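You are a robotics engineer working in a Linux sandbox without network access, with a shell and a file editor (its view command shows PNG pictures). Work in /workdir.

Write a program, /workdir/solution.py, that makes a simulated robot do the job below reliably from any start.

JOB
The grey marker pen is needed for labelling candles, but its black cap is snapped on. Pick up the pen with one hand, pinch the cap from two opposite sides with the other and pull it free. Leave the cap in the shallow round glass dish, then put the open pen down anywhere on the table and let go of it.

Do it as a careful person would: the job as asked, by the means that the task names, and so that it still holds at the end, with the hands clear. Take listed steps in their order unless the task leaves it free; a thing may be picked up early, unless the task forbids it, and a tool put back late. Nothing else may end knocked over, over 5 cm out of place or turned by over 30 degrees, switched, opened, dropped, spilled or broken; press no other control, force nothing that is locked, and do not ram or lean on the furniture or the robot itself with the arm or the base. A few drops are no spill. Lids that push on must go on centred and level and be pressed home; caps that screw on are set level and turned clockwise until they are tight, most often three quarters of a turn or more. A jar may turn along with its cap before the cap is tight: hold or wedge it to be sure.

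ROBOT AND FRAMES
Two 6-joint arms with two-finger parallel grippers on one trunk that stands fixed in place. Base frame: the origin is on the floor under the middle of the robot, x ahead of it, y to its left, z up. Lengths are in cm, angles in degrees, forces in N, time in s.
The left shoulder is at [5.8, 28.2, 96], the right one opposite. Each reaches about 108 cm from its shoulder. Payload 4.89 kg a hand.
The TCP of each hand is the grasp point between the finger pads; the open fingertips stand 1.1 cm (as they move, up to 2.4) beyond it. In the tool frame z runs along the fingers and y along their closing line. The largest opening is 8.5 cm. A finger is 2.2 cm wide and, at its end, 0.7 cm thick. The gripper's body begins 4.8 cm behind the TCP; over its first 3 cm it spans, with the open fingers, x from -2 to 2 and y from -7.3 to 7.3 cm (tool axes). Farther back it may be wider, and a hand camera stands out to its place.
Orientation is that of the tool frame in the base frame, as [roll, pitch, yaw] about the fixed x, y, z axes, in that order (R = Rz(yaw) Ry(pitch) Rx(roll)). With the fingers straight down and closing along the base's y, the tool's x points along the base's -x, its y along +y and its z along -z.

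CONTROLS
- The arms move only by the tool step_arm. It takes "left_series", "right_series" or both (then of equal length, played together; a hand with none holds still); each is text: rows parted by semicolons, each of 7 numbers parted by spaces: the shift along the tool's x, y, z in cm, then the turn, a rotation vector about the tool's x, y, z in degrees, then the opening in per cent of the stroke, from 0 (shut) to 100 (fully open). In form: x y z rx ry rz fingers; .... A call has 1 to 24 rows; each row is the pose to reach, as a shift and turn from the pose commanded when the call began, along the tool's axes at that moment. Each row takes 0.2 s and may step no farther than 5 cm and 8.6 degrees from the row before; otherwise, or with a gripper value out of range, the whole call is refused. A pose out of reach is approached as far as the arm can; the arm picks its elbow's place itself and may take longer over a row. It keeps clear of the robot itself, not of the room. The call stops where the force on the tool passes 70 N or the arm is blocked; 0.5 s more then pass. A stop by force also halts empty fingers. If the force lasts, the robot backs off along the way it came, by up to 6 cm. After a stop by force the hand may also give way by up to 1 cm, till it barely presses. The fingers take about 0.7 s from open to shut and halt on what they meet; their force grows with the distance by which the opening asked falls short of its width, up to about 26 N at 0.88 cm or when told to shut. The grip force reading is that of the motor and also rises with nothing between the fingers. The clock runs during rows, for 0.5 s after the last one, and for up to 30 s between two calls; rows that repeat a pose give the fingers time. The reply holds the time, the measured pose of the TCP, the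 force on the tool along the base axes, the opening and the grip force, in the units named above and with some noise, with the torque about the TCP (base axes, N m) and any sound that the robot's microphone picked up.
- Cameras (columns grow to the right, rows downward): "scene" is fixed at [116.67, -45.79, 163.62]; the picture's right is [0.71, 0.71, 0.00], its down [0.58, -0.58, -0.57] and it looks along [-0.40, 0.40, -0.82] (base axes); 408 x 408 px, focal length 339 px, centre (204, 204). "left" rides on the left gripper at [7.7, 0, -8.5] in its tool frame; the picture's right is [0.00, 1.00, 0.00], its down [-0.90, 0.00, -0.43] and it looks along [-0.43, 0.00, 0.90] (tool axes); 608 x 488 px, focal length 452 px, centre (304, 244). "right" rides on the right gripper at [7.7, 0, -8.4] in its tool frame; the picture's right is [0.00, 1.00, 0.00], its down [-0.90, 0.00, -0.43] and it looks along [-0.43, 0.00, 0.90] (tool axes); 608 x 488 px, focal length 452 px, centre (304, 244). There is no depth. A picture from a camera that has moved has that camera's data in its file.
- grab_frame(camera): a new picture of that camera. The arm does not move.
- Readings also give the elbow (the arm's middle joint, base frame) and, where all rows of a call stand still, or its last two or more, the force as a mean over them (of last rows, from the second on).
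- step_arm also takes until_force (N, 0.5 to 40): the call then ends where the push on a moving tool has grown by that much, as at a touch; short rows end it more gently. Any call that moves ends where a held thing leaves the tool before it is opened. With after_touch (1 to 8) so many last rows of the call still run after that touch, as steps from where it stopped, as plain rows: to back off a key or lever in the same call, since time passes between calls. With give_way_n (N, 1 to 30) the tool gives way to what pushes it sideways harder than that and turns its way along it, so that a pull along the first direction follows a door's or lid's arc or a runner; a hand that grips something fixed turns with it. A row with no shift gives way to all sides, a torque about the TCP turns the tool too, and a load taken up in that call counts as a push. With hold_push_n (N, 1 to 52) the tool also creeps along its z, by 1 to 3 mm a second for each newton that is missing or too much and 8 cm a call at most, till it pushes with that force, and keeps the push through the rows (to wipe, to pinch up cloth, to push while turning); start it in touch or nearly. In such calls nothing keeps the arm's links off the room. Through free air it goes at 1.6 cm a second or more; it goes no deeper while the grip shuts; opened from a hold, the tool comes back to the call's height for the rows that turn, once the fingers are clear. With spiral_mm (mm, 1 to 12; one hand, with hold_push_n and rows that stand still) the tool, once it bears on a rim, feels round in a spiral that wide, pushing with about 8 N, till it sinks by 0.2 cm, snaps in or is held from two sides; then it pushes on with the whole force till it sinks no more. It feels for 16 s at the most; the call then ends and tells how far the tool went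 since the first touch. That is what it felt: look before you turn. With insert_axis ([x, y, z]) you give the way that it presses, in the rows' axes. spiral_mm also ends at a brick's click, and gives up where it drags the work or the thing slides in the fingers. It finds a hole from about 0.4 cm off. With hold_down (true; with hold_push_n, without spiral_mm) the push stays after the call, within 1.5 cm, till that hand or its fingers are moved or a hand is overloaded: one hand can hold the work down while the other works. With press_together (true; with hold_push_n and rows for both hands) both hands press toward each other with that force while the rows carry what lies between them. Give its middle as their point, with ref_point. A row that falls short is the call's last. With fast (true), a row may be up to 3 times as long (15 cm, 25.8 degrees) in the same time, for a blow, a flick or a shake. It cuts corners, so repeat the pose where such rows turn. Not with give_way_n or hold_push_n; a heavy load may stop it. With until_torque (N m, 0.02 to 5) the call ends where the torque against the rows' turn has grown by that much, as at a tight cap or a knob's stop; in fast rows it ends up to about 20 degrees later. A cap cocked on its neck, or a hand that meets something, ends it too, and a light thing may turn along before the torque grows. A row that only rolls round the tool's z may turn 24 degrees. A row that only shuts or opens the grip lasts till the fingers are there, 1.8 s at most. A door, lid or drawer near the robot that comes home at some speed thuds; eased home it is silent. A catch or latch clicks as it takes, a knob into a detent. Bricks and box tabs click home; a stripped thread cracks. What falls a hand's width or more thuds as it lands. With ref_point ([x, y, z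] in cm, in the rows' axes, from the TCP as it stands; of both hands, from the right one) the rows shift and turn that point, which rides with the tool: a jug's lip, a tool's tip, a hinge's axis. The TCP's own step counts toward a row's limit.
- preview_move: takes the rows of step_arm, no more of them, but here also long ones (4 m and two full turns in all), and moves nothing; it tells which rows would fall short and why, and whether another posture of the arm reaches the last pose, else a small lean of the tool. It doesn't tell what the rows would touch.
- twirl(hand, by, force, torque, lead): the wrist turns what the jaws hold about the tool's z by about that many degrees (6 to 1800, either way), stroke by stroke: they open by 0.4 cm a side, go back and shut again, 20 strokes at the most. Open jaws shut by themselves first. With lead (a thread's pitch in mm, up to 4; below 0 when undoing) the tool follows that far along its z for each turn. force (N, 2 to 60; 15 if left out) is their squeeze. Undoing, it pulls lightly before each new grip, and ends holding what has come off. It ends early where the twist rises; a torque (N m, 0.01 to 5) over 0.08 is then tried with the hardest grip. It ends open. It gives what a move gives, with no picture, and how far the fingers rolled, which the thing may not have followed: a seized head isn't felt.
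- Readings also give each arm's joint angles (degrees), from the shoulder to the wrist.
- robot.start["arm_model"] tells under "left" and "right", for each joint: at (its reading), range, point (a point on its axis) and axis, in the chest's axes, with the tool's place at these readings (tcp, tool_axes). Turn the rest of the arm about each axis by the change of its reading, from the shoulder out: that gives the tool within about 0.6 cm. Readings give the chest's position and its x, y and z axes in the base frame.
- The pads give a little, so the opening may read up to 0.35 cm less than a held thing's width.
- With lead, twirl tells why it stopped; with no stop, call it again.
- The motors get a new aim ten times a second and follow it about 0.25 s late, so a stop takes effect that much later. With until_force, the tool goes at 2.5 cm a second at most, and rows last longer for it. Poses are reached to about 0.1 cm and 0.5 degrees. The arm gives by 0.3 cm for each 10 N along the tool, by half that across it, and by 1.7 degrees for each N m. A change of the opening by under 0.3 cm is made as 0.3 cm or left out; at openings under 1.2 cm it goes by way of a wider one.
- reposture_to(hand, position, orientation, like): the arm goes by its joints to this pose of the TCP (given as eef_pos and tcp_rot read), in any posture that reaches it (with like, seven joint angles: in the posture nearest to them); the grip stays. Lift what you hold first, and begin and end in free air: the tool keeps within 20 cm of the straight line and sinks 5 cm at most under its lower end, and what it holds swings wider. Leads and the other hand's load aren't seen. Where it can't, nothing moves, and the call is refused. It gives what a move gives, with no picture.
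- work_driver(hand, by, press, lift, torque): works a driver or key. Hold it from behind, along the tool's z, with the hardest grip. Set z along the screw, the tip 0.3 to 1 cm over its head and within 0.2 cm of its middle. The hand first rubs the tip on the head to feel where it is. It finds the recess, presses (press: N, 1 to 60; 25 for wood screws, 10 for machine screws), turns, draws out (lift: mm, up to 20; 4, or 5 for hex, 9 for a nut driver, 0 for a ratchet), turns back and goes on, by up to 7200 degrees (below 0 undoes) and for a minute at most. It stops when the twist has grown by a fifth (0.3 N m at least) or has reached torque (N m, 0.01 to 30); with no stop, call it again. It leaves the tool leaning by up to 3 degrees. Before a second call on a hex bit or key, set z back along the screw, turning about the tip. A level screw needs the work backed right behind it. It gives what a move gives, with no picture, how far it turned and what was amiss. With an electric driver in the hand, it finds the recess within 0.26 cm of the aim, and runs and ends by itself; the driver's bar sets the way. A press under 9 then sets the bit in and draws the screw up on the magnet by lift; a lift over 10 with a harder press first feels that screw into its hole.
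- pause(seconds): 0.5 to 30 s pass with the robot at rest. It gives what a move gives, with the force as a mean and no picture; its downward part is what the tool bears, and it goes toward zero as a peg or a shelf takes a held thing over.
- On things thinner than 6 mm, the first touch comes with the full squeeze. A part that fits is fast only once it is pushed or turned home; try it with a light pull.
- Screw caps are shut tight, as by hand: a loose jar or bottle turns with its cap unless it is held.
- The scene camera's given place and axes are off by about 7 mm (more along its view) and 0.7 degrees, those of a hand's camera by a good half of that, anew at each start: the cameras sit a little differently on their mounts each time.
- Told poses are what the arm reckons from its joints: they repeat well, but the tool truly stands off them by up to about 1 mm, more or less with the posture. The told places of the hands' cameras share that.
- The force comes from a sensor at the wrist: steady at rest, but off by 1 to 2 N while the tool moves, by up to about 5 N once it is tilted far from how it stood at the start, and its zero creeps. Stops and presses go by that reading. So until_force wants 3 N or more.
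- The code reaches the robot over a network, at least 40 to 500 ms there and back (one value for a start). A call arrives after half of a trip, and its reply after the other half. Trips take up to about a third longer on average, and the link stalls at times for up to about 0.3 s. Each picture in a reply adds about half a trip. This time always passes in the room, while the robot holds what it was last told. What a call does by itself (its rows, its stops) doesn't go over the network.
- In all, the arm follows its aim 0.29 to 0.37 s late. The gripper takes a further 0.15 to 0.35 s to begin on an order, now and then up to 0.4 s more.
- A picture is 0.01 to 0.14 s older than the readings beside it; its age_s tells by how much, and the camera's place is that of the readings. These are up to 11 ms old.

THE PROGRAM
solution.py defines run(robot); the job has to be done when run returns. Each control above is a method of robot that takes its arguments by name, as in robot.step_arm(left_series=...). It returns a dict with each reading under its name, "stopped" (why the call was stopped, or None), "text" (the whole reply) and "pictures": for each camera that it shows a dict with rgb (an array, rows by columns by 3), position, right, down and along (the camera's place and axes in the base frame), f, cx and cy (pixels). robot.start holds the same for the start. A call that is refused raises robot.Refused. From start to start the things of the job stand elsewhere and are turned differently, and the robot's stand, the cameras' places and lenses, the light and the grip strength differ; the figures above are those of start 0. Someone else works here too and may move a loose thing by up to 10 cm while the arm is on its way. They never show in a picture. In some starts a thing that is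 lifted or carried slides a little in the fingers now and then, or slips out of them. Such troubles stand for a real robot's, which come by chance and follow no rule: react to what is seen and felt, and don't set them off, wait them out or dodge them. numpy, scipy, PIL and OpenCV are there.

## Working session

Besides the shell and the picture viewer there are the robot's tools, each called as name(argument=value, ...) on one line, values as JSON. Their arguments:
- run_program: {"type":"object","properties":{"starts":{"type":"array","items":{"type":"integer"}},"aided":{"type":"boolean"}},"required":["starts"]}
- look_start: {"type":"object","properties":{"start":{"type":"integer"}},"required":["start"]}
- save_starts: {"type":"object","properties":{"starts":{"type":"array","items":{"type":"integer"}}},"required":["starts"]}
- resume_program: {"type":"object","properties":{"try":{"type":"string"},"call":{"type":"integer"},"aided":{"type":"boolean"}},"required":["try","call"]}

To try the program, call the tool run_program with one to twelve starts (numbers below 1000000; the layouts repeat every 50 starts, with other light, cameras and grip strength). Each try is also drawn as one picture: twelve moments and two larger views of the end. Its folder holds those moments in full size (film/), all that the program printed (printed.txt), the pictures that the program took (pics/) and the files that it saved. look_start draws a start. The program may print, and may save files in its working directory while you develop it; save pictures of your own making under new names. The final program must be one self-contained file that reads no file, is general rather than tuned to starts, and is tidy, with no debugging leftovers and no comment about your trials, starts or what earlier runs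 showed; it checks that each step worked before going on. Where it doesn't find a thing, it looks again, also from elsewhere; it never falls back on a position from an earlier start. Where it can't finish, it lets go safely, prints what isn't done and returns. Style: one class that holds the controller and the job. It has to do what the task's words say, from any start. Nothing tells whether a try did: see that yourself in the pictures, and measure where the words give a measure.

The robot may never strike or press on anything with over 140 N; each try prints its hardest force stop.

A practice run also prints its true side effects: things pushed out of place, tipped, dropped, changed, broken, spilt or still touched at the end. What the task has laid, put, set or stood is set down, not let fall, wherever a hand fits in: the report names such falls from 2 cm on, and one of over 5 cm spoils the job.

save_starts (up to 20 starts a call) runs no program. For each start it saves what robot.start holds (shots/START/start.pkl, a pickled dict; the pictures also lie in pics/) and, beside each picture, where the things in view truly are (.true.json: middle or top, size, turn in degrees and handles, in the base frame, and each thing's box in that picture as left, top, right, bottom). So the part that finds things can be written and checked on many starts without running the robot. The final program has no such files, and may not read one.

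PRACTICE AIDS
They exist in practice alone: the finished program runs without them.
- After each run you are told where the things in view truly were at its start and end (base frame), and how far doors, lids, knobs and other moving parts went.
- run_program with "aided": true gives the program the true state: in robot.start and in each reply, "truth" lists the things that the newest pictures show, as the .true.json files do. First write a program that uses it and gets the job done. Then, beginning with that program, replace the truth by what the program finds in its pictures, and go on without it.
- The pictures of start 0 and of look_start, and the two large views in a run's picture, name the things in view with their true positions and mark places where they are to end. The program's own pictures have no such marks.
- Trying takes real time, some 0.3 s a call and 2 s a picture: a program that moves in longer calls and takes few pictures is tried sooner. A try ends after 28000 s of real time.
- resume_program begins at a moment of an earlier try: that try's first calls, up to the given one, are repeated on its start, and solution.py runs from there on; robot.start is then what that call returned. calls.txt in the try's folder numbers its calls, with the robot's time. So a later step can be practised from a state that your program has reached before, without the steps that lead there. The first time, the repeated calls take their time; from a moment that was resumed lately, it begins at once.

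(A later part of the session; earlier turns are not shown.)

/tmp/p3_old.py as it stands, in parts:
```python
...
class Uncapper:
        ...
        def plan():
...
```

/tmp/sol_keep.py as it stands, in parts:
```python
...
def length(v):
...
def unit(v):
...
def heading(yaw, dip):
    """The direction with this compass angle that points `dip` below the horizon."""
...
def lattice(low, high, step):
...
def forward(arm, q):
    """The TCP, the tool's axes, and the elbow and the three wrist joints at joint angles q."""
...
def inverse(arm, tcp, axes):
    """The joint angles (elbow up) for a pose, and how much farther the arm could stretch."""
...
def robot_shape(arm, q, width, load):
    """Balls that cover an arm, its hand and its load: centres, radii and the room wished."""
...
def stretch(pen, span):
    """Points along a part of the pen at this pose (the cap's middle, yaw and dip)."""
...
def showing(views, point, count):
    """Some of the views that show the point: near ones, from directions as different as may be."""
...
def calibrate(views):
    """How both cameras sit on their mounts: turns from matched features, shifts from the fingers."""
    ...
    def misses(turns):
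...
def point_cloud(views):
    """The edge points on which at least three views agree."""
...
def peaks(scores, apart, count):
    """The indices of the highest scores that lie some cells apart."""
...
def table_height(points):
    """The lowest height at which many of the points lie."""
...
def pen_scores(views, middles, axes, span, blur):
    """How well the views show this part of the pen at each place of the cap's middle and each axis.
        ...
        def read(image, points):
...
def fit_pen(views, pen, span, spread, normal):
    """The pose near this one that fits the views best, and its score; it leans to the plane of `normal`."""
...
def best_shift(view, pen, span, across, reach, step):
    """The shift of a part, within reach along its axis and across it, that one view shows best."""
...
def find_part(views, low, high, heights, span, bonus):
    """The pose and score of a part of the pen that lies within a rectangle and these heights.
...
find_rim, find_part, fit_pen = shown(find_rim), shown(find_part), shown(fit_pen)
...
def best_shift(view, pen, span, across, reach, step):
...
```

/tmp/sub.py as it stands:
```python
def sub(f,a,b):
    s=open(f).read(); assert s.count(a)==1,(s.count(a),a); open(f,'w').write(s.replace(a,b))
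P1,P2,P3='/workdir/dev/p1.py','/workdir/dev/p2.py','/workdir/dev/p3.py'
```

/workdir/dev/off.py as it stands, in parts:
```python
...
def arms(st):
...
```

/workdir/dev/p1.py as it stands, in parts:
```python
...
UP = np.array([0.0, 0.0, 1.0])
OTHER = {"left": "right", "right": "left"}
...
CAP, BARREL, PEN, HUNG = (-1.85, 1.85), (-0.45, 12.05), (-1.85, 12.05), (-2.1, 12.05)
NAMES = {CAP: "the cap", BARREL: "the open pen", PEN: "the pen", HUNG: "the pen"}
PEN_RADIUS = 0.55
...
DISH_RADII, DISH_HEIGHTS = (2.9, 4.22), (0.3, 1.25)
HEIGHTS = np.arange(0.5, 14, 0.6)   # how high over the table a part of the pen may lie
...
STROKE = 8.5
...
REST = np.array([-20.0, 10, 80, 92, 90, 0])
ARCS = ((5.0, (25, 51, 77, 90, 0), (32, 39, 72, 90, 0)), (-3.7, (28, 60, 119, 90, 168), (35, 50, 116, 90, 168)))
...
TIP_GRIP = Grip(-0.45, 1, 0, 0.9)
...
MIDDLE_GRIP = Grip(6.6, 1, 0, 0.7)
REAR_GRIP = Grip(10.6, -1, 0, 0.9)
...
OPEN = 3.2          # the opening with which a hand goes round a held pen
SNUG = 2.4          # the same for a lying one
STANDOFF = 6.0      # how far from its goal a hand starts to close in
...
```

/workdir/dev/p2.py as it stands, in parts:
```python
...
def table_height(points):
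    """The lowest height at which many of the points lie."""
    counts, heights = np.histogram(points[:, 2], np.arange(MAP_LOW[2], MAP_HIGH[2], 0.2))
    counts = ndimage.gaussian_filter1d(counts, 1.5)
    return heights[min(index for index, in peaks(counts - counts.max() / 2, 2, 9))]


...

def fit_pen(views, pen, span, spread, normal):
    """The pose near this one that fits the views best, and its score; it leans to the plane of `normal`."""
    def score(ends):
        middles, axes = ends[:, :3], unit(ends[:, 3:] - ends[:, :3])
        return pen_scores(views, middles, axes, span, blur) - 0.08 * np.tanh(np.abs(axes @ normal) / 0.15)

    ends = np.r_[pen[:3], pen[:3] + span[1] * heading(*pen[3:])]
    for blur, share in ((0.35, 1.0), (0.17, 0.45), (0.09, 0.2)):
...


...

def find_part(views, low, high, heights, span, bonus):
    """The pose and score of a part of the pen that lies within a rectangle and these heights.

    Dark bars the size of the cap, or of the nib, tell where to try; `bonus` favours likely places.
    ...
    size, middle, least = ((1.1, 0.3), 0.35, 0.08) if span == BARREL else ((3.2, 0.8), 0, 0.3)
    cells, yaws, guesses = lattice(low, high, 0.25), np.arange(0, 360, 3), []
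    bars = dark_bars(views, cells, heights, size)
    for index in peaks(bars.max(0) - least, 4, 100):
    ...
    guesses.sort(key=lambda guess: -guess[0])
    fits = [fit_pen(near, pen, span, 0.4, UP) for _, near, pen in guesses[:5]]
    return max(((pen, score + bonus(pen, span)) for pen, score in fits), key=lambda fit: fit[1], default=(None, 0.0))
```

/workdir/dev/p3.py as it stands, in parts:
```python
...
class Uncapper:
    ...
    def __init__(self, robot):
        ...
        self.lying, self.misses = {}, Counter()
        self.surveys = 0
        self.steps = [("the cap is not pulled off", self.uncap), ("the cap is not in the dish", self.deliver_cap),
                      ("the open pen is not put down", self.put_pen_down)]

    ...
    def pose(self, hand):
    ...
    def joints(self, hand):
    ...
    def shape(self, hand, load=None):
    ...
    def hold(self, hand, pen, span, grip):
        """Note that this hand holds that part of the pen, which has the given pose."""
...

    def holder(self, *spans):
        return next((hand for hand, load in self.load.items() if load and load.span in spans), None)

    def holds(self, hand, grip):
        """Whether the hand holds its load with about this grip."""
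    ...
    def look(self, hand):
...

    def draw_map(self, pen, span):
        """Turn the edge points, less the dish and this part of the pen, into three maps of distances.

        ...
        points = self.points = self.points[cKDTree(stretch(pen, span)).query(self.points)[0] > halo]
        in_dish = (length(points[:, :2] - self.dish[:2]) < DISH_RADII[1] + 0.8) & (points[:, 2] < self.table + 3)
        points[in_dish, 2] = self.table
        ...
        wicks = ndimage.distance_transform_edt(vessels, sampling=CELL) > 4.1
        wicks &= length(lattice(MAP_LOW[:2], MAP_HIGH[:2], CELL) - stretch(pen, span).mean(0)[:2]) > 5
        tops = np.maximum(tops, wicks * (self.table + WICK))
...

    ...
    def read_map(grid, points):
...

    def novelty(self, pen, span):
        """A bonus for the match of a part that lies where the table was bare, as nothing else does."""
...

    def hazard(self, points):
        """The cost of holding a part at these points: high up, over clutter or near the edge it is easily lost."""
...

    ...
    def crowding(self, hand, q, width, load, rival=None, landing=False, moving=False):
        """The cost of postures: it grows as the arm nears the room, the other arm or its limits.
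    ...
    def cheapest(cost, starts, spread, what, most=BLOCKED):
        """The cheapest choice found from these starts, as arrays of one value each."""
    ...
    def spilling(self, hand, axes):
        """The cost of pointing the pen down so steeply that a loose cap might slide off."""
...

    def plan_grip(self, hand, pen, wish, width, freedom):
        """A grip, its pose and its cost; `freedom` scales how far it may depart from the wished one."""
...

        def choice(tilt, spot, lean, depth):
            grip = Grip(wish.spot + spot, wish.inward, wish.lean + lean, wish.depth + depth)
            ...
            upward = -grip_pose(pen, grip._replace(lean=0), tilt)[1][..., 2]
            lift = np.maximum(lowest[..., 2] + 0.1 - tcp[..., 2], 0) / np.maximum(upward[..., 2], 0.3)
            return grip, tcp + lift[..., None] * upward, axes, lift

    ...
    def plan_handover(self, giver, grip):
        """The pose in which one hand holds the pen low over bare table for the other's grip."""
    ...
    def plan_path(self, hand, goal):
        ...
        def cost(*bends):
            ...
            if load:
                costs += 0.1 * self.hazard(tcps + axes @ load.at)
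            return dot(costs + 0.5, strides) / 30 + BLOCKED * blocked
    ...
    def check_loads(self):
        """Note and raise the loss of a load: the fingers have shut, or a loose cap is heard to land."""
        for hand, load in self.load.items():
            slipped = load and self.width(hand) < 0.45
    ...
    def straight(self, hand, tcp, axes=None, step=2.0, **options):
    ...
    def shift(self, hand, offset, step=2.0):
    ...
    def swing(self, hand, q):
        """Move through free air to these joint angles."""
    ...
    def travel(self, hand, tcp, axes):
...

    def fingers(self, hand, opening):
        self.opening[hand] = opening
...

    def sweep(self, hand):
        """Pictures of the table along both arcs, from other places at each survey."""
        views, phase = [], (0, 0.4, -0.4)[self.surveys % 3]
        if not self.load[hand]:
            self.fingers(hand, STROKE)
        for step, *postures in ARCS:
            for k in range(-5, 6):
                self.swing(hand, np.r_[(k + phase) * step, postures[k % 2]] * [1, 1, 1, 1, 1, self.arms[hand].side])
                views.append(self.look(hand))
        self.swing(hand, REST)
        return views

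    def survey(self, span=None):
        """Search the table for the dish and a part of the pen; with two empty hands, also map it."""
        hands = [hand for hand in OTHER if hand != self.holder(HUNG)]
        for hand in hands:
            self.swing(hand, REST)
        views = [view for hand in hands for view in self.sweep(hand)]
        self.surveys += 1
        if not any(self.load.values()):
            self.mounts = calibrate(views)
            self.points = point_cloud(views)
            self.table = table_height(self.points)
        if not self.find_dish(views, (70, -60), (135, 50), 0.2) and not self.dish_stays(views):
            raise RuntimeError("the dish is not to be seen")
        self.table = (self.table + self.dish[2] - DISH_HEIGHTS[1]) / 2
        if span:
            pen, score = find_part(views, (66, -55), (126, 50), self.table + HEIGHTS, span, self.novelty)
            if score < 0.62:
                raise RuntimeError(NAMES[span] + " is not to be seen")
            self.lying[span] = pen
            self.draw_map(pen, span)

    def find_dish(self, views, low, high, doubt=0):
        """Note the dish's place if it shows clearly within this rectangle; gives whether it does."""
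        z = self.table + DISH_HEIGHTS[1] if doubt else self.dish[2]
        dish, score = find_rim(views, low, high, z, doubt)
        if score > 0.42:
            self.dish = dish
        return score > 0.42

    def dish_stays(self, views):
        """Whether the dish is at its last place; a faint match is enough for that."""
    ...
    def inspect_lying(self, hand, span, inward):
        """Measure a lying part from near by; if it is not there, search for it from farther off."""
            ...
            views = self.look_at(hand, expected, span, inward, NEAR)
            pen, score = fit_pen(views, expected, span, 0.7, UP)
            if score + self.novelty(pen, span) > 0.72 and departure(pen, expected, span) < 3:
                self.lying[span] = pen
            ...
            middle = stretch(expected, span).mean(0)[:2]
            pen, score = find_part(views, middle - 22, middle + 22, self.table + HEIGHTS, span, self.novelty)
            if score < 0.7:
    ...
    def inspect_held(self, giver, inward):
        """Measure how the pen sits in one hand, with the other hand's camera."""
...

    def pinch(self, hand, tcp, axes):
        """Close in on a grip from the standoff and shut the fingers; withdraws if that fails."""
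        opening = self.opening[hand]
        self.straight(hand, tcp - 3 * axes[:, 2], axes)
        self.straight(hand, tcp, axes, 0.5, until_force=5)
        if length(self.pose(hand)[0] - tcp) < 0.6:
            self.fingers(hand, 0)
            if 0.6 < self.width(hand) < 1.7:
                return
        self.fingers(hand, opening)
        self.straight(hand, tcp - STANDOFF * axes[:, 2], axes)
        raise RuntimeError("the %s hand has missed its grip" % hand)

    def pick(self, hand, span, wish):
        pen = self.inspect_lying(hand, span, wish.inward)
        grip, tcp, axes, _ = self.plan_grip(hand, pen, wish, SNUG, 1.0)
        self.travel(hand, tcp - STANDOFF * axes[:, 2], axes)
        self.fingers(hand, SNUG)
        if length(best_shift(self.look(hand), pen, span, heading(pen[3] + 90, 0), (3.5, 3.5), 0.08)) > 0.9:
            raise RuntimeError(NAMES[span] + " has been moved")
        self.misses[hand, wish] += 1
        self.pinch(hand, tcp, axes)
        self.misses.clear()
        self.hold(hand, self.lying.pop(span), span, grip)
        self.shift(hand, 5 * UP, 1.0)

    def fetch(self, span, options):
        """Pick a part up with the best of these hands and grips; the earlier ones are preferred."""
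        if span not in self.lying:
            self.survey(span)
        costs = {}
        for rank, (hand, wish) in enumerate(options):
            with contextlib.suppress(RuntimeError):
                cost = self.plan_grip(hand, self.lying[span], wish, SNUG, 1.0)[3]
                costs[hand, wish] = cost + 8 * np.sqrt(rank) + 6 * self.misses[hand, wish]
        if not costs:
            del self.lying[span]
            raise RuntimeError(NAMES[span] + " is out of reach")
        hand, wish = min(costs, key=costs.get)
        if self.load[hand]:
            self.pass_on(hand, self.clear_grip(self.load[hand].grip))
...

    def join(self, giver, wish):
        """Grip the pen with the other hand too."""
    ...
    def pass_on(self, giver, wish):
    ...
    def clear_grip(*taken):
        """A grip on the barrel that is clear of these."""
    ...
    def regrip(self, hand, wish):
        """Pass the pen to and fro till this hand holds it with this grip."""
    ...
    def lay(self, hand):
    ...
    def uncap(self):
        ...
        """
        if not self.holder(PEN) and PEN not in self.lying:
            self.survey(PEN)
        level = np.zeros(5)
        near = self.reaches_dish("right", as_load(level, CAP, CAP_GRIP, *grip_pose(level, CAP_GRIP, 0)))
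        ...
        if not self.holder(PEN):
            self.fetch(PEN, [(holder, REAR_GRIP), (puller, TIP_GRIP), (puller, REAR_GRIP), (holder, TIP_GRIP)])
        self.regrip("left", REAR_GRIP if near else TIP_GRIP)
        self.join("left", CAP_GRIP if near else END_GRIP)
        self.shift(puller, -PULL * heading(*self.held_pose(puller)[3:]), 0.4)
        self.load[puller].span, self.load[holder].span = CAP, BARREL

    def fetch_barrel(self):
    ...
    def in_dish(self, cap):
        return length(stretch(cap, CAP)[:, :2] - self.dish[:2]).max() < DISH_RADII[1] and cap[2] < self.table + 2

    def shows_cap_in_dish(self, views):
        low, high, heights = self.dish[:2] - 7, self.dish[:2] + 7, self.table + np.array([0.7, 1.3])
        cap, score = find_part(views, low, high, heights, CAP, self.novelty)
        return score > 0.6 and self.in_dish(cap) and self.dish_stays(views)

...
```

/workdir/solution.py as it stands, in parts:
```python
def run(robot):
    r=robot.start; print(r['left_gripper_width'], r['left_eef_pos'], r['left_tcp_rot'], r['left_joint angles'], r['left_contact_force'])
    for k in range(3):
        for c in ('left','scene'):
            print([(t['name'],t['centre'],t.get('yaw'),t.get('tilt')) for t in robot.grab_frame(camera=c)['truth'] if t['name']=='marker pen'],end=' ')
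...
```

View /tmp/m.png

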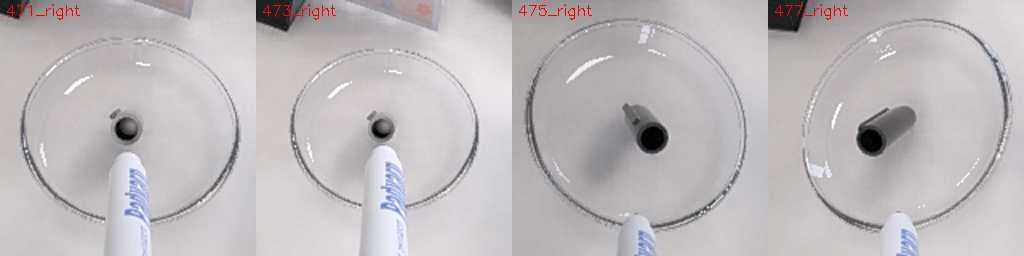

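```bash
cd /workdir; cat > /tmp/e6.py <<'E'
exec(open('/tmp/sub.py').read())
# table bias
sub(P2,'''    """The lowest height at which many of the points lie."""''','''    """The lowest height at which many of the points lie; the feet of things show a little above it."""''')
sub(P2,"return heights[min(index for index, in peaks(counts - counts.max() / 2, 2, 9))]","return heights[min(index for index, in peaks(counts - counts.max() / 2, 2, 9))] - 0.25")
# fit with a resting height
sub(P2,'''def fit_pen(views, pen, span, spread, normal):
    """The pose near this one that fits the views best, and its score; it leans to the plane of `normal`."""
    def score(ends):
        middles, axes = ends[:, :3], unit(ends[:, 3:] - ends[:, :3])
        return pen_scores(views, middles, axes, span, blur) - 0.08 * np.tanh(np.abs(axes @ normal) / 0.15)
''','''def fit_pen(views, pen, span, spread, normal=UP, table=0.0):
    """The pose near this one that fits the views best, and its score.

    It leans to an axis that is square to `normal`, and to lying on the table if it is near that.
    """
    def score(ends):
        middles, axes = ends[:, :3], unit(ends[:, 3:] - ends[:, :3])
        height = (middles + np.mean(span) * axes)[:, 2] - table - PEN_RADIUS
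        doubt = 0.08 * np.tanh(np.abs(axes @ normal) / 0.15) + 0.2 * np.tanh(np.abs(height) / 0.4)
        return pen_scores(views, middles, axes, span, blur) - doubt
''')
sub(P2,'''def find_part(views, low, high, heights, span, bonus):
    """The pose and score of a part of the pen that lies within a rectangle and these heights.
''','''def find_part(views, low, high, table, span, bonus):
    """The pose and score of a part of the pen that lies within a rectangle, on the table or on a thing.
''')
sub(P2,"    cells, yaws, guesses = lattice(low, high, 0.25), np.arange(0, 360, 3), []\n","    cells, heights, yaws, guesses = lattice(low, high, 0.25), table + HEIGHTS, np.arange(0, 360, 3), []\n")
sub(P2,"fits = [fit_pen(near, pen, span, 0.4, UP) for _, near, pen in guesses[:5]]\n    return max(((pen, score + bonus(pen, span)) for pen, score in fits), key=lambda fit: fit[1], default=(None, 0.0))",
"fits = [fit_pen(near, pen, span, 0.4, UP, table) for _, near, pen in guesses[:5]]\n    fits = [(pen, score + bonus(pen[None], span)[0]) for pen, score in fits]\n    return max(fits, key=lambda fit: fit[1], default=(None, 0.0))")
s=open(P3).read()
def cut(a,b,new):
    global s
    i=s.index(a); j=s.index(b,i); s=s[:i]+new+s[j:]
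cut("    def novelty(","    def hazard(",'''    def novelty(self, pens, span):
        """A bonus for the match of a part: for lying where the table was bare, and not where a look-alike was."""
        if self.untouched:
            return np.zeros(len(pens))
        points = stretch(pens, span)
        bonus = 0.15 * ((self.read_map(self.bare, points) > 0.5) & (points[..., 2] < self.table + 1.4)).mean(-1)
        if span != PEN:
            views = showing(self.first_views, points.mean((0, 1)), 8)
            bonus -= np.maximum(pen_scores(views, pens[:, :3], heading(*pens[:, 3:].T), span, 0.25) - 0.3, 0)
        return bonus

''')
cut("    def plan_grip(","        def choice(",'''    def plan_grip(self, hand, pen, wish, rival, lying):
        """A grip on a lying or a held part, its pose and its cost. Only the former may differ from the wish."""
        width, freedom = (SNUG, 1.0) if lying else (OPEN, 0.1)

''')
s=s.replace("lift = np.maximum(lowest[..., 2] + 0.1 - tcp[..., 2], 0) / np.maximum(upward[..., 2], 0.3)\n            return grip, tcp + lift[..., None] * upward, axes, lift","lift = np.maximum(lowest[..., 2] - tcp[..., 2], 0) / np.maximum(upward[..., 2], 0.3)\n            return grip, tcp + (lift - np.minimum(lift, 0.35))[..., None] * upward, axes, lift")
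cut("    def sweep(","    def find_dish(",'''    def sweep(self, hand):
        """Pictures of the table along both arcs, from other places at each survey."""
        views, phase = [], (0, 0.4, -0.4)[self.surveys % 3]
        if not self.load[hand]:
            self.fingers(hand, STROKE)
        for step, *postures in ARCS:
            for k in range(-5, 6):
                q = np.r_[(k + phase) * step, postures[k % 2]] * [1, 1, 1, 1, 1, self.arms[hand].side]
                if self.crowding(hand, q, STROKE, None) < 5:
                    self.swing(hand, q)
                    views.append(self.look(hand))
        self.make_way(hand)
        return views

    def survey(self, span=None):
        """Search the table for the dish and a part of the pen, with the empty hands if there are any.

        Till something has been touched, it also calibrates the cameras and maps the table.
        """
        if self.holder(BARREL) and self.surveys >= 2:
            self.lay(self.holder(BARREL))
        for hand in OTHER:
            self.make_way(hand)
        hands = [hand for hand in OTHER if not self.load[hand]] or [self.holder(CAP)]
        views = [view for hand in hands for view in self.sweep(hand)]
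        self.surveys += 1
        if self.untouched:
            self.first_views, self.mounts = views, calibrate(views)
            self.points = point_cloud(views)
            self.table = table_height(self.points)
        if not self.find_dish(views, (70, -60), (135, 50), 0.2) and not self.dish_stays(views):
            raise RuntimeError("the dish is not to be seen")
        if span:
            pen, score = find_part(views, (66, -55), (126, 50), self.table, span, self.novelty)
            if score < 0.62:
                raise RuntimeError(NAMES[span] + " is not to be seen")
            self.lying[span] = pen
        if self.untouched:
            self.table = (self.table + self.dish[2] - DISH_HEIGHTS[1]) / 2
            self.draw_map(self.lying[PEN])

''')
s=s.replace("pen, score = fit_pen(views, expected, span, 0.7, UP)\n            if score + self.novelty(pen, span) > 0.72","pen, score = fit_pen(views, expected, span, 0.7, UP, self.table)\n            if score + self.novelty(pen[None], span)[0] > 0.7")
s=s.replace("find_part(views, middle - 22, middle + 22, self.table + HEIGHTS, span, self.novelty)","find_part(views, middle - 22, middle + 22, self.table, span, self.novelty)")
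cut("    def pinch(","    def join(",'''    def pinch(self, hand, tcp, axes):
        """Close in on a grip from the standoff, or down to the table, and shut the fingers."""
        opening, self.untouched = self.opening[hand], False
        self.straight(hand, tcp - 2.2 * axes[:, 2], axes)
        if self.straight(hand, tcp, axes, 0.3, until_force=5):
            self.shift(hand, 0.08 * UP)
        if length(self.pose(hand)[0] - tcp) < 0.85:
            self.fingers(hand, 0)
            if 0.6 < self.width(hand) < 1.7:
                return
        self.fingers(hand, opening)
        self.straight(hand, tcp - STANDOFF * axes[:, 2], axes)
        raise RuntimeError("the %s hand has missed its grip" % hand)

    def pick(self, hand, span, wish):
        pen, other = self.inspect_lying(hand, span, wish.inward), OTHER[hand]
        grip, tcp, axes, _ = self.plan_grip(hand, pen, wish, self.shape(other, self.load[other]), True)
        self.travel(hand, tcp - STANDOFF * axes[:, 2], axes)
        self.fingers(hand, SNUG)
        if length(best_shift(self.look(hand), pen, span, heading(pen[3] + 90, 0), (3.5, 3.5), 0.08)) > 0.9:
            raise RuntimeError(NAMES[span] + " has been moved")
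        self.pinch(hand, tcp, axes)
        self.hold(hand, self.lying.pop(span), span, grip)
        self.shift(hand, 5 * UP, 1.0)

    def fetch(self, span, options):
        """Pick a part up with the best of these hands and grips; early ones and untried ones are preferred."""
        if span not in self.lying:
            self.survey(span)
        plans = []
        for rank, (hand, wish) in enumerate(options):
            with contextlib.suppress(RuntimeError):
                resting = robot_shape(self.arms[OTHER[hand]], REST, STROKE, None)
                _, tcp, axes, cost = self.plan_grip(hand, self.lying[span], wish, resting, True)
                plans.append((cost + 8 * np.sqrt(rank) + 5 * self.misses[hand, wish], hand, wish, tcp, axes))
        if not plans:
            self.misses[span] += 1
            if self.misses[span] % 2:
                self.inspect_lying(next(hand for hand, _ in options), span, 1)
            else:
                del self.lying[span]
            raise RuntimeError(NAMES[span] + " is out of reach")
        _, hand, wish, tcp, axes = min(plans, key=lambda plan: plan[0])
        self.misses[hand, wish] += 1
        if self.load[hand]:
            self.pass_on(hand, self.clear_grip(self.load[hand].grip))
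        arm = self.arms[hand]
        self.make_way(OTHER[hand], robot_shape(arm, inverse(arm, tcp, axes)[0], STROKE, None))
        self.pick(hand, span, wish)
        self.misses.clear()

    def present(self, giver, wish):
        """Hold the pen out for the other hand's grip; gives the pen's pose, and that hand's."""
        self.travel(giver, *self.plan_handover(giver, wish))
        pen = self.inspect_held(giver, wish.inward)
        return pen, *self.plan_grip(OTHER[giver], pen, wish, self.shape(giver), False)[1:3]

''')
cut("    def fingers(","    def fingers(",'''    def make_way(self, hand, rival=None):
        """An empty hand goes to rest; a loaded one waits low over the table, well clear of this shape."""
        def cost(*q):
            q = np.stack(q, -1)
            tcp, axes, _ = forward(self.arms[hand], q)
            total = self.crowding(hand, q, OPEN, load) + self.spilling(hand, axes) + self.hazard(tcp + axes @ load.at)
            if rival:
                total += self.crowding(hand, q, OPEN, load, rival=(rival[0], rival[1] + 7, None)) / 10
            return total + length(q - self.joints(hand)) / 50

        load = self.load[hand]
        self.swing(hand, self.cheapest(cost, [self.joints(hand)], [10] * 6, "make way")[:, 0] if load else REST)

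''')
cut("    def draw_map(","        in_dish = ",'''    def draw_map(self, pen):
        """Turn the edge points, less the dish and the pen, into three maps of distances.

        They tell how far the clutter is, how far the bare table goes on, and how far its edge is.
        """
        halo = np.where(self.points[:, 2] > pen[2] - 0.3, 3.0, 1.7)
        points = self.points[cKDTree(stretch(pen, PEN)).query(self.points)[0] > halo]
''')
s=s.replace("stretch(pen, span).mean(0)[:2]) > 5","stretch(pen, PEN).mean(0)[:2]) > 5")
s=s.replace("        self.surveys = 0\n","        self.surveys, self.first_views, self.untouched = 0, [], True\n")
s=s.replace("costs += 0.1 * self.hazard(","costs += 0.4 * self.hazard(")
s=s.replace('''        """Note and raise the loss of a load: the fingers have shut, or a loose cap is heard to land."""
''','''        """Follow what becomes of the loads: the cap pops off, fingers shut on nothing, a loose cap lands."""
        if "pop" in self.reading["text"]:
            self.note_parting()
''')
s=s.replace('''    def holder(self''','''    def note_parting(self):
        """Note that the pen, held by both hands, has come apart."""
        if all(load and load.span == PEN for load in self.load.values()):
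            for load in self.load.values():
                load.span = CAP if load.grip.spot < CAP[1] else BARREL

    def holder(self''')
s=s.replace("        self.load[puller].span, self.load[holder].span = CAP, BARREL\n","        self.note_parting()\n")
s=s.replace('''        if not self.holder(PEN) and PEN not in self.lying:
            self.survey(PEN)
''','''        if self.holder(CAP, BARREL) or BARREL in self.lying:
            return
        if not self.holder(PEN) and PEN not in self.lying:
            self.survey(PEN)
''')
s=s.replace('''            self.fetch(PEN, [(holder, REAR_GRIP), (puller, TIP_GRIP), (puller, REAR_GRIP), (holder, TIP_GRIP)])
        self.regrip("left", REAR_GRIP if near else TIP_GRIP)
''','''            options = [(holder, REAR_GRIP), (puller, TIP_GRIP), (puller, REAR_GRIP), (holder, TIP_GRIP)]
            options.insert(1 if self.untouched else 0, (holder, MIDDLE_GRIP._replace(inward=-1)))
            self.fetch(PEN, options + [(puller, MIDDLE_GRIP)])
        if not (near and self.holds("left", MIDDLE_GRIP)):
            self.regrip("left", REAR_GRIP if near else TIP_GRIP)
''')
s=s.replace("and cap[2] < self.table + 2","and cap[2] < self.table + 3")
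s=s.replace('''        low, high, heights = self.dish[:2] - 7, self.dish[:2] + 7, self.table + np.array([0.7, 1.3])
        cap, score = find_part(views, low, high, heights, CAP, self.novelty)
''','''        cap, score = find_part(views, self.dish[:2] - 7, self.dish[:2] + 7, self.table, CAP, self.novelty)
''')
open(P3,'w').write(s)
E
python3 /tmp/e6.py; grep -n "def fingers" -A4 dev/p3.py; grep -n "def regrip" -A12 dev/p3.py
```

```text
438:    def fingers(self, hand, opening):
439-        self.opening[hand] = opening
440-        tcp, axes = self.pose(hand)
441-        self.send(hand, tcp[None], axes[None])
442-
655:    def regrip(self, hand, wish):
656-        """Pass the pen to and fro till this hand holds it with this grip."""
657-        while not self.holds(hand, wish):
658-            holder = self.holder(PEN, HUNG, BARREL)
659-            now = self.load[holder].grip
660-            if holder == hand:
661-                self.pass_on(holder, self.clear_grip(now, wish))
662-            else:
663-                self.pass_on(holder, wish if abs(now.spot - wish.spot) > 3 else FRONT_GRIP)
664-
665-    def set_down(self, hand, tcp, axes):
666-        """Lower the load from the standoff above this pose till it touches, and let go."""
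667-        self.straight(hand, tcp + UP, axes, 1.5)
```

```bash
cd /workdir && ls && ls dev && wc -l dev/p1.py dev/p2.py dev/p3.py && cat dev/mk.sh && cat dev/p1.py
```

```text
dev
log.txt
pics
runs
shots
solution.py
start0
010_start0.pkl
010_start18.pkl
010_start4.pkl
010_start7.pkl
base.py
c_011_start1.pkl
c_011_start10.pkl
c_011_start12.pkl
c_011_start14.pkl
c_011_start15.pkl
c_011_start3.pkl
c_011_start5.pkl
c_011_start8.pkl
c_012_start1.pkl
c_012_start10.pkl
c_012_start17.pkl
c_012_start8.pkl
c_013_start0.pkl
c_013_start13.pkl
cal.pkl
dbg.py
e1.py
e2.py
e3.py
e4.py
e5.py
evfit.py
fits.py
lg.sh
lg2.sh
mk.sh
mont.py
off.py
p1.py
p2.py
p2_034.py
p3.py
p3_019.py
p3_034.py
sim.py
sum.sh
vis.py
x.py
  228 dev/p1.py
  375 dev/p2.py
  848 dev/p3.py
 1451 total
cd /workdir; cat dev/p1.py dev/p2.py dev/p3.py $1 > solution.py; python3 -c "import ast;ast.parse(open('solution.py').read())"
"""Uncap the marker pen, leave its cap in the glass dish and lay the open pen on the table.

Lengths are in cm, angles in degrees, places in the base frame.
"""
import contextlib
import itertools
from collections import Counter, namedtuple
from types import SimpleNamespace

import cv2
import numpy as np
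from scipy import ndimage
from scipy.optimize import least_squares
from scipy.spatial import cKDTree
from scipy.spatial.transform import Rotation

UP = np.array([0.0, 0.0, 1.0])
OTHER = {"left": "right", "right": "left"}

# The pen and its parts, as stretches of its axis. That runs from the middle of the seated cap to the
# rear end. HUNG is the open pen with its cap hanging loosely on the nib.
CAP, BARREL, PEN, HUNG = (-1.85, 1.85), (-0.45, 12.05), (-1.85, 12.05), (-2.1, 12.05)
NAMES = {CAP: "the cap", BARREL: "the open pen", PEN: "the pen", HUNG: "the pen"}
PEN_RADIUS = 0.55
NECK = 0.9          # where the nib comes out of the neck
# The dish: the radii of its flat bottom and its rim, and their heights over the table.
DISH_RADII, DISH_HEIGHTS = (2.9, 4.22), (0.3, 1.25)
HEIGHTS = np.arange(0.5, 14, 0.6)   # how high over the table a part of the pen may lie
WICK = 16.5         # any tall vessel is taken to hold a wick this high, for the cameras may miss one

# The arm's links, the joints that move, and the hand camera's place and axes in the tool frame.
UPPER_ARM, FOREARM, WRIST_OFFSET, WRIST, TOOL = 42.5, 39.2, 13.4, 10.0, 24.2
JOINTS = [0, 1, 3, 4, 5, 6]
STROKE = 8.5
CAMERA_AT = np.array([7.68, 0.0, -8.46])
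CAMERA_AXES = Rotation.from_euler("zy", [90, -25.49], degrees=True).as_matrix()

# Postures with the hand high over the table: at rest, and two arcs along which the base joint
# sweeps the camera by the given step while the arm alternates between two postures.
REST = np.array([-20.0, 10, 80, 92, 90, 0])
ARCS = ((5.0, (25, 51, 77, 90, 0), (32, 39, 72, 90, 0)), (-3.7, (28, 60, 119, 90, 168), (35, 50, 116, 90, 168)))

# The mapped part of the room, and the size of the map's cells.
MAP_LOW, MAP_HIGH, CELL = np.array([55.0, -75, 70]), np.array([140.0, 65, 112]), 0.5

# A grip: its spot on the pen's axis, the way along the axis that the hand leans toward and has its
# camera on, that lean from the upright, and how far the fingertips pass the axis.
Grip = namedtuple("Grip", "spot inward lean depth")
TIP_GRIP = Grip(-0.45, 1, 0, 0.9)
FRONT_GRIP = Grip(3.4, 1, 30, 0.7)
MIDDLE_GRIP = Grip(6.6, 1, 0, 0.7)
REAR_GRIP = Grip(10.6, -1, 0, 0.9)
CAP_GRIP = Grip(-0.25, 1, 50, 0.2)      # slanted, so that the hand reaches far forward with the cap
END_GRIP = Grip(10.4, -1, 95, 0)        # from behind, so that the pen lengthens the fingers

BLOCKED = 100.0     # a plan that costs this much would touch something or is out of reach
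OPEN = 3.2          # the opening with which a hand goes round a held pen
SNUG = 2.4          # the same for a lying one
STANDOFF = 6.0      # how far from its goal a hand starts to close in
NEAR, FAR = 11, 32  # how far the fingertips stay from a thing for a close look and for a wide one
PULL = 4.5          # how far the cap is pulled
SAFE_SLOPE = 21.0   # the pen may point down this steeply and keep a loose cap


# ---------------------------------------------------------------------------------------------
# Geometry

def dot(a, b):
    return (a * b).sum(-1)


def length(v):
    return np.linalg.norm(v, axis=-1)


def unit(v):
    return v / length(v)[..., None]


def apply(axes, v):
    return (axes @ v[..., None])[..., 0]


def heading(yaw, dip):
    """The direction with this compass angle that points `dip` below the horizon."""
    yaw, dip = np.broadcast_arrays(np.radians(yaw), np.radians(dip))
    return np.stack([np.cos(yaw) * np.cos(dip), np.sin(yaw) * np.cos(dip), -np.sin(dip)], -1)


def yaw_dip(direction):
    x, y, z = np.moveaxis(direction, -1, 0)
    return np.degrees(np.arctan2(y, x)), np.degrees(np.arctan2(-z, np.hypot(x, y)))


def turned(order, *angles):
    """Rotation matrices from turns about the named axes, each taken in the frame left by the last."""
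    angles = np.stack(np.broadcast_arrays(*angles), -1)
    flat = Rotation.from_euler(order, angles.reshape(-1, len(order)), degrees=True).as_matrix()
    return flat.reshape(angles.shape[:-1] + (3, 3))


def lattice(low, high, step):
    return np.stack(np.meshgrid(*[np.arange(a, b, step) for a, b in zip(low, high)], indexing="ij"), -1)


def climb(score, start, spread, rounds=12, count=300):
    """Maximise a vectorised score by the cross-entropy method; gives the best point and its score."""
    rng = np.random.default_rng(0)
    best = mean = np.array(start, float)
    scatter = np.diag(np.square(spread))
    for _ in range(rounds):
        trials = rng.multivariate_normal(mean, scatter, count)
        trials[0] = best
        scores = score(trials)
        elite = trials[np.argsort(-scores)[:count // 10]]
        offsets = elite - mean
        best, mean = elite[0], elite.mean(0)
        scatter = 0.85 * offsets.T @ offsets / len(elite) + 0.15 * scatter
    return best, scores.max()


# ---------------------------------------------------------------------------------------------
# Kinematics and the robot's shape

def forward(arm, q):
    """The TCP, the tool's axes, and the elbow and the three wrist joints at joint angles q."""
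    bearing = heading(arm.side * q[..., 0], 0)
    across = np.cross(UP, bearing)
    q = np.radians(q)[..., None]

    def link(angle):
        return bearing * np.sin(angle) + UP * np.cos(angle)

    bend = q[..., 1, :] + q[..., 2, :]
    neck = link(bend - q[..., 3, :] + np.pi / 2)
    elbow = arm.base + UPPER_ARM * link(q[..., 1, :])
    wrist1 = elbow + FOREARM * link(bend)
    wrist2 = wrist1 + arm.side * WRIST_OFFSET * across
    wrist3 = wrist2 + WRIST * neck
    z = np.sin(q[..., 4, :]) * np.cross(across, neck) + arm.side * np.cos(q[..., 4, :]) * across
    x = -np.cos(q[..., 5, :]) * neck - arm.side * np.sin(q[..., 5, :]) * np.cross(z, neck)
    return wrist3 + TOOL * z, np.stack([x, np.cross(z, x), z], -1), (elbow, wrist1, wrist2, wrist3)


def inverse(arm, tcp, axes):
    """The joint angles (elbow up) for a pose, and how much farther the arm could stretch."""
    x, z = axes[..., 0], axes[..., 2]
    wrist3 = tcp - TOOL * z - arm.base
    swing = np.arcsin(np.clip(arm.side * WRIST_OFFSET / length(wrist3[..., :2]), -1, 1))
    yaw = np.arctan2(wrist3[..., 1], wrist3[..., 0]) - swing
    bearing = heading(np.degrees(yaw), 0)
    across = np.cross(UP, bearing)
    neck = unit(np.cross(z, across))
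    out, up = dot(wrist3 - WRIST * neck, bearing), (wrist3 - WRIST * neck)[..., 2]
    span = np.hypot(out, up)
    elbow = np.arccos(np.clip((span ** 2 - UPPER_ARM ** 2 - FOREARM ** 2) / (2 * UPPER_ARM * FOREARM), -1, 1))
    shoulder = np.arctan2(out, up) - np.arctan2(FOREARM * np.sin(elbow), UPPER_ARM + FOREARM * np.cos(elbow))
    pitch = shoulder + elbow + np.pi / 2 - np.arctan2(dot(neck, bearing), neck[..., 2])
    sway = np.arccos(np.clip(arm.side * dot(z, across), -1, 1))
    roll = np.arctan2(-arm.side * dot(x, np.cross(z, neck)), -dot(x, neck))
    q = np.degrees(np.stack([arm.side * yaw, shoulder, elbow, pitch, sway, roll], -1))
    return q, UPPER_ARM + FOREARM - span


def fingertip(width):
    """How far the fingertips stand beyond the TCP at this opening."""
    return np.sqrt(5.7 ** 2 - (width / 2 - 0.55) ** 2) - 3.26


def tool_shape(width, load):
    """Balls that cover a hand and its load: x, y, z in the tool frame, radius, and the room wished."""
    y, z = width / 2, fingertip(width)
    finger = [(x, y + 0.35, z - back, 0.4, 0.5) for x in (-0.7, 0.7) for back in (0.4, 1.4, 2.4)]
    finger += [(0, y + 0.95, z - 3.0, 1.1, 0.7), (0, y + 1.6, z - 4.8, 1.6, 1.0),
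               (0, y / 2 + 1.0, z / 2 - 6.1, 2.1, 1.0), (0, 0.7 * y + 3.7, 1.3 * z - 7.8, 1.5, 1.0),
               (0, 0.15 * y + 5.5, 1.8 * z - 10.6, 1.5, 1.2)]
    body = [(0, 0, -back, 4.2, 1.5) for back in (10, 13.5, 17, 20.5, 23.5, 26.2)]
    body += [(-3.2, 0, -9.7, 2.9, 1.5), (4.8, 0, -11, 2.4, 1.5), (8.3, 1, -9.7, 2.5, 1.5), (8.3, -1, -9.7, 2.5, 1.5)]
    if load:
        first, last = load.span[0] + 0.4, load.span[1] - 0.4
        steps = np.linspace(first, last, 2 + int((last - first) / 1.3))
        body += [(*(load.at + t * load.axis), PEN_RADIUS, 0.8) for t in steps]
    return np.concatenate([finger, np.multiply(finger, [1, -1, 1, 1, 1]), body])


def robot_shape(arm, q, width, load):
    """Balls that cover an arm, its hand and its load: centres, radii and the room wished."""
    tcp, axes, (elbow, wrist1, wrist2, wrist3) = forward(arm, q)
    balls = tool_shape(width, load)
    fore, across = unit(wrist1 - elbow), unit(wrist2 - wrist1)
    links = [(wrist1 - back * fore, 4.1) for back in (13, 17, 21, 25, 29)]
    links += [(wrist1 - back * fore - 0.5 * across, 6.1) for back in (-2.3, 2.1, 6.5)]
    links += [(wrist1 + out * across, 4.2) for out in (6, 9.5)]
    links += [(wrist2 + t * (wrist3 - wrist2), 4.2) for t in (-0.1, 0.3, 0.65)]
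    centres, radii = zip(*links)
    centres = np.concatenate([tcp[..., None, :] + balls[:, :3] @ np.swapaxes(axes, -1, -2), np.stack(centres, -2)], -2)
    return centres, np.r_[balls[:, 3], radii], np.r_[balls[:, 4], [1.5] * len(links)]


def grip_pose(pen, grip, tilt):
    """The pose for a grip on the pen, the hand tilted about the pen's axis from straight above."""
    axis = heading(pen[..., 3], pen[..., 4])
    axes = turned("ZY", *yaw_dip(axis * np.asarray(grip.inward)[..., None])) @ turned("XY", 180 + tilt, grip.lean)
    back = np.asarray(fingertip(2 * PEN_RADIUS) - grip.depth)
    return pen[..., :3] + axis * np.asarray(grip.spot)[..., None] - back[..., None] * axes[..., 2], axes


def carry_pose(load, pen, roll):
    """The pose of the hand that brings its load to this pose; at roll 0 the hand is above it."""
    side = np.array([0.0, 1, 0]) * np.sign(load.axis[0] + load.axis[2])
    side = unit(side - load.axis * dot(side, load.axis))
    axes = turned("ZYX", pen[..., 3], pen[..., 4], 180 + roll) @ np.array([load.axis, side, np.cross(load.axis, side)])
    return pen[..., :3] - apply(axes, load.at), axes


def as_load(pen, span, grip, tcp, axes):
    """That part of the pen as the load of a hand at this pose."""
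    return SimpleNamespace(at=(pen[:3] - tcp) @ axes, axis=heading(*pen[3:]) @ axes, span=span, grip=grip)


def stretch(pen, span):
    """Points along a part of the pen at this pose (the cap's middle, yaw and dip)."""
    return pen[..., None, :3] + heading(pen[..., 3:4], pen[..., 4:5]) * np.linspace(*span, 15)[:, None]


def departure(pen, other, span):
    """How far apart two poses of a part are, at its worst point."""
    return length(stretch(pen, span) - stretch(other, span)).max()
```

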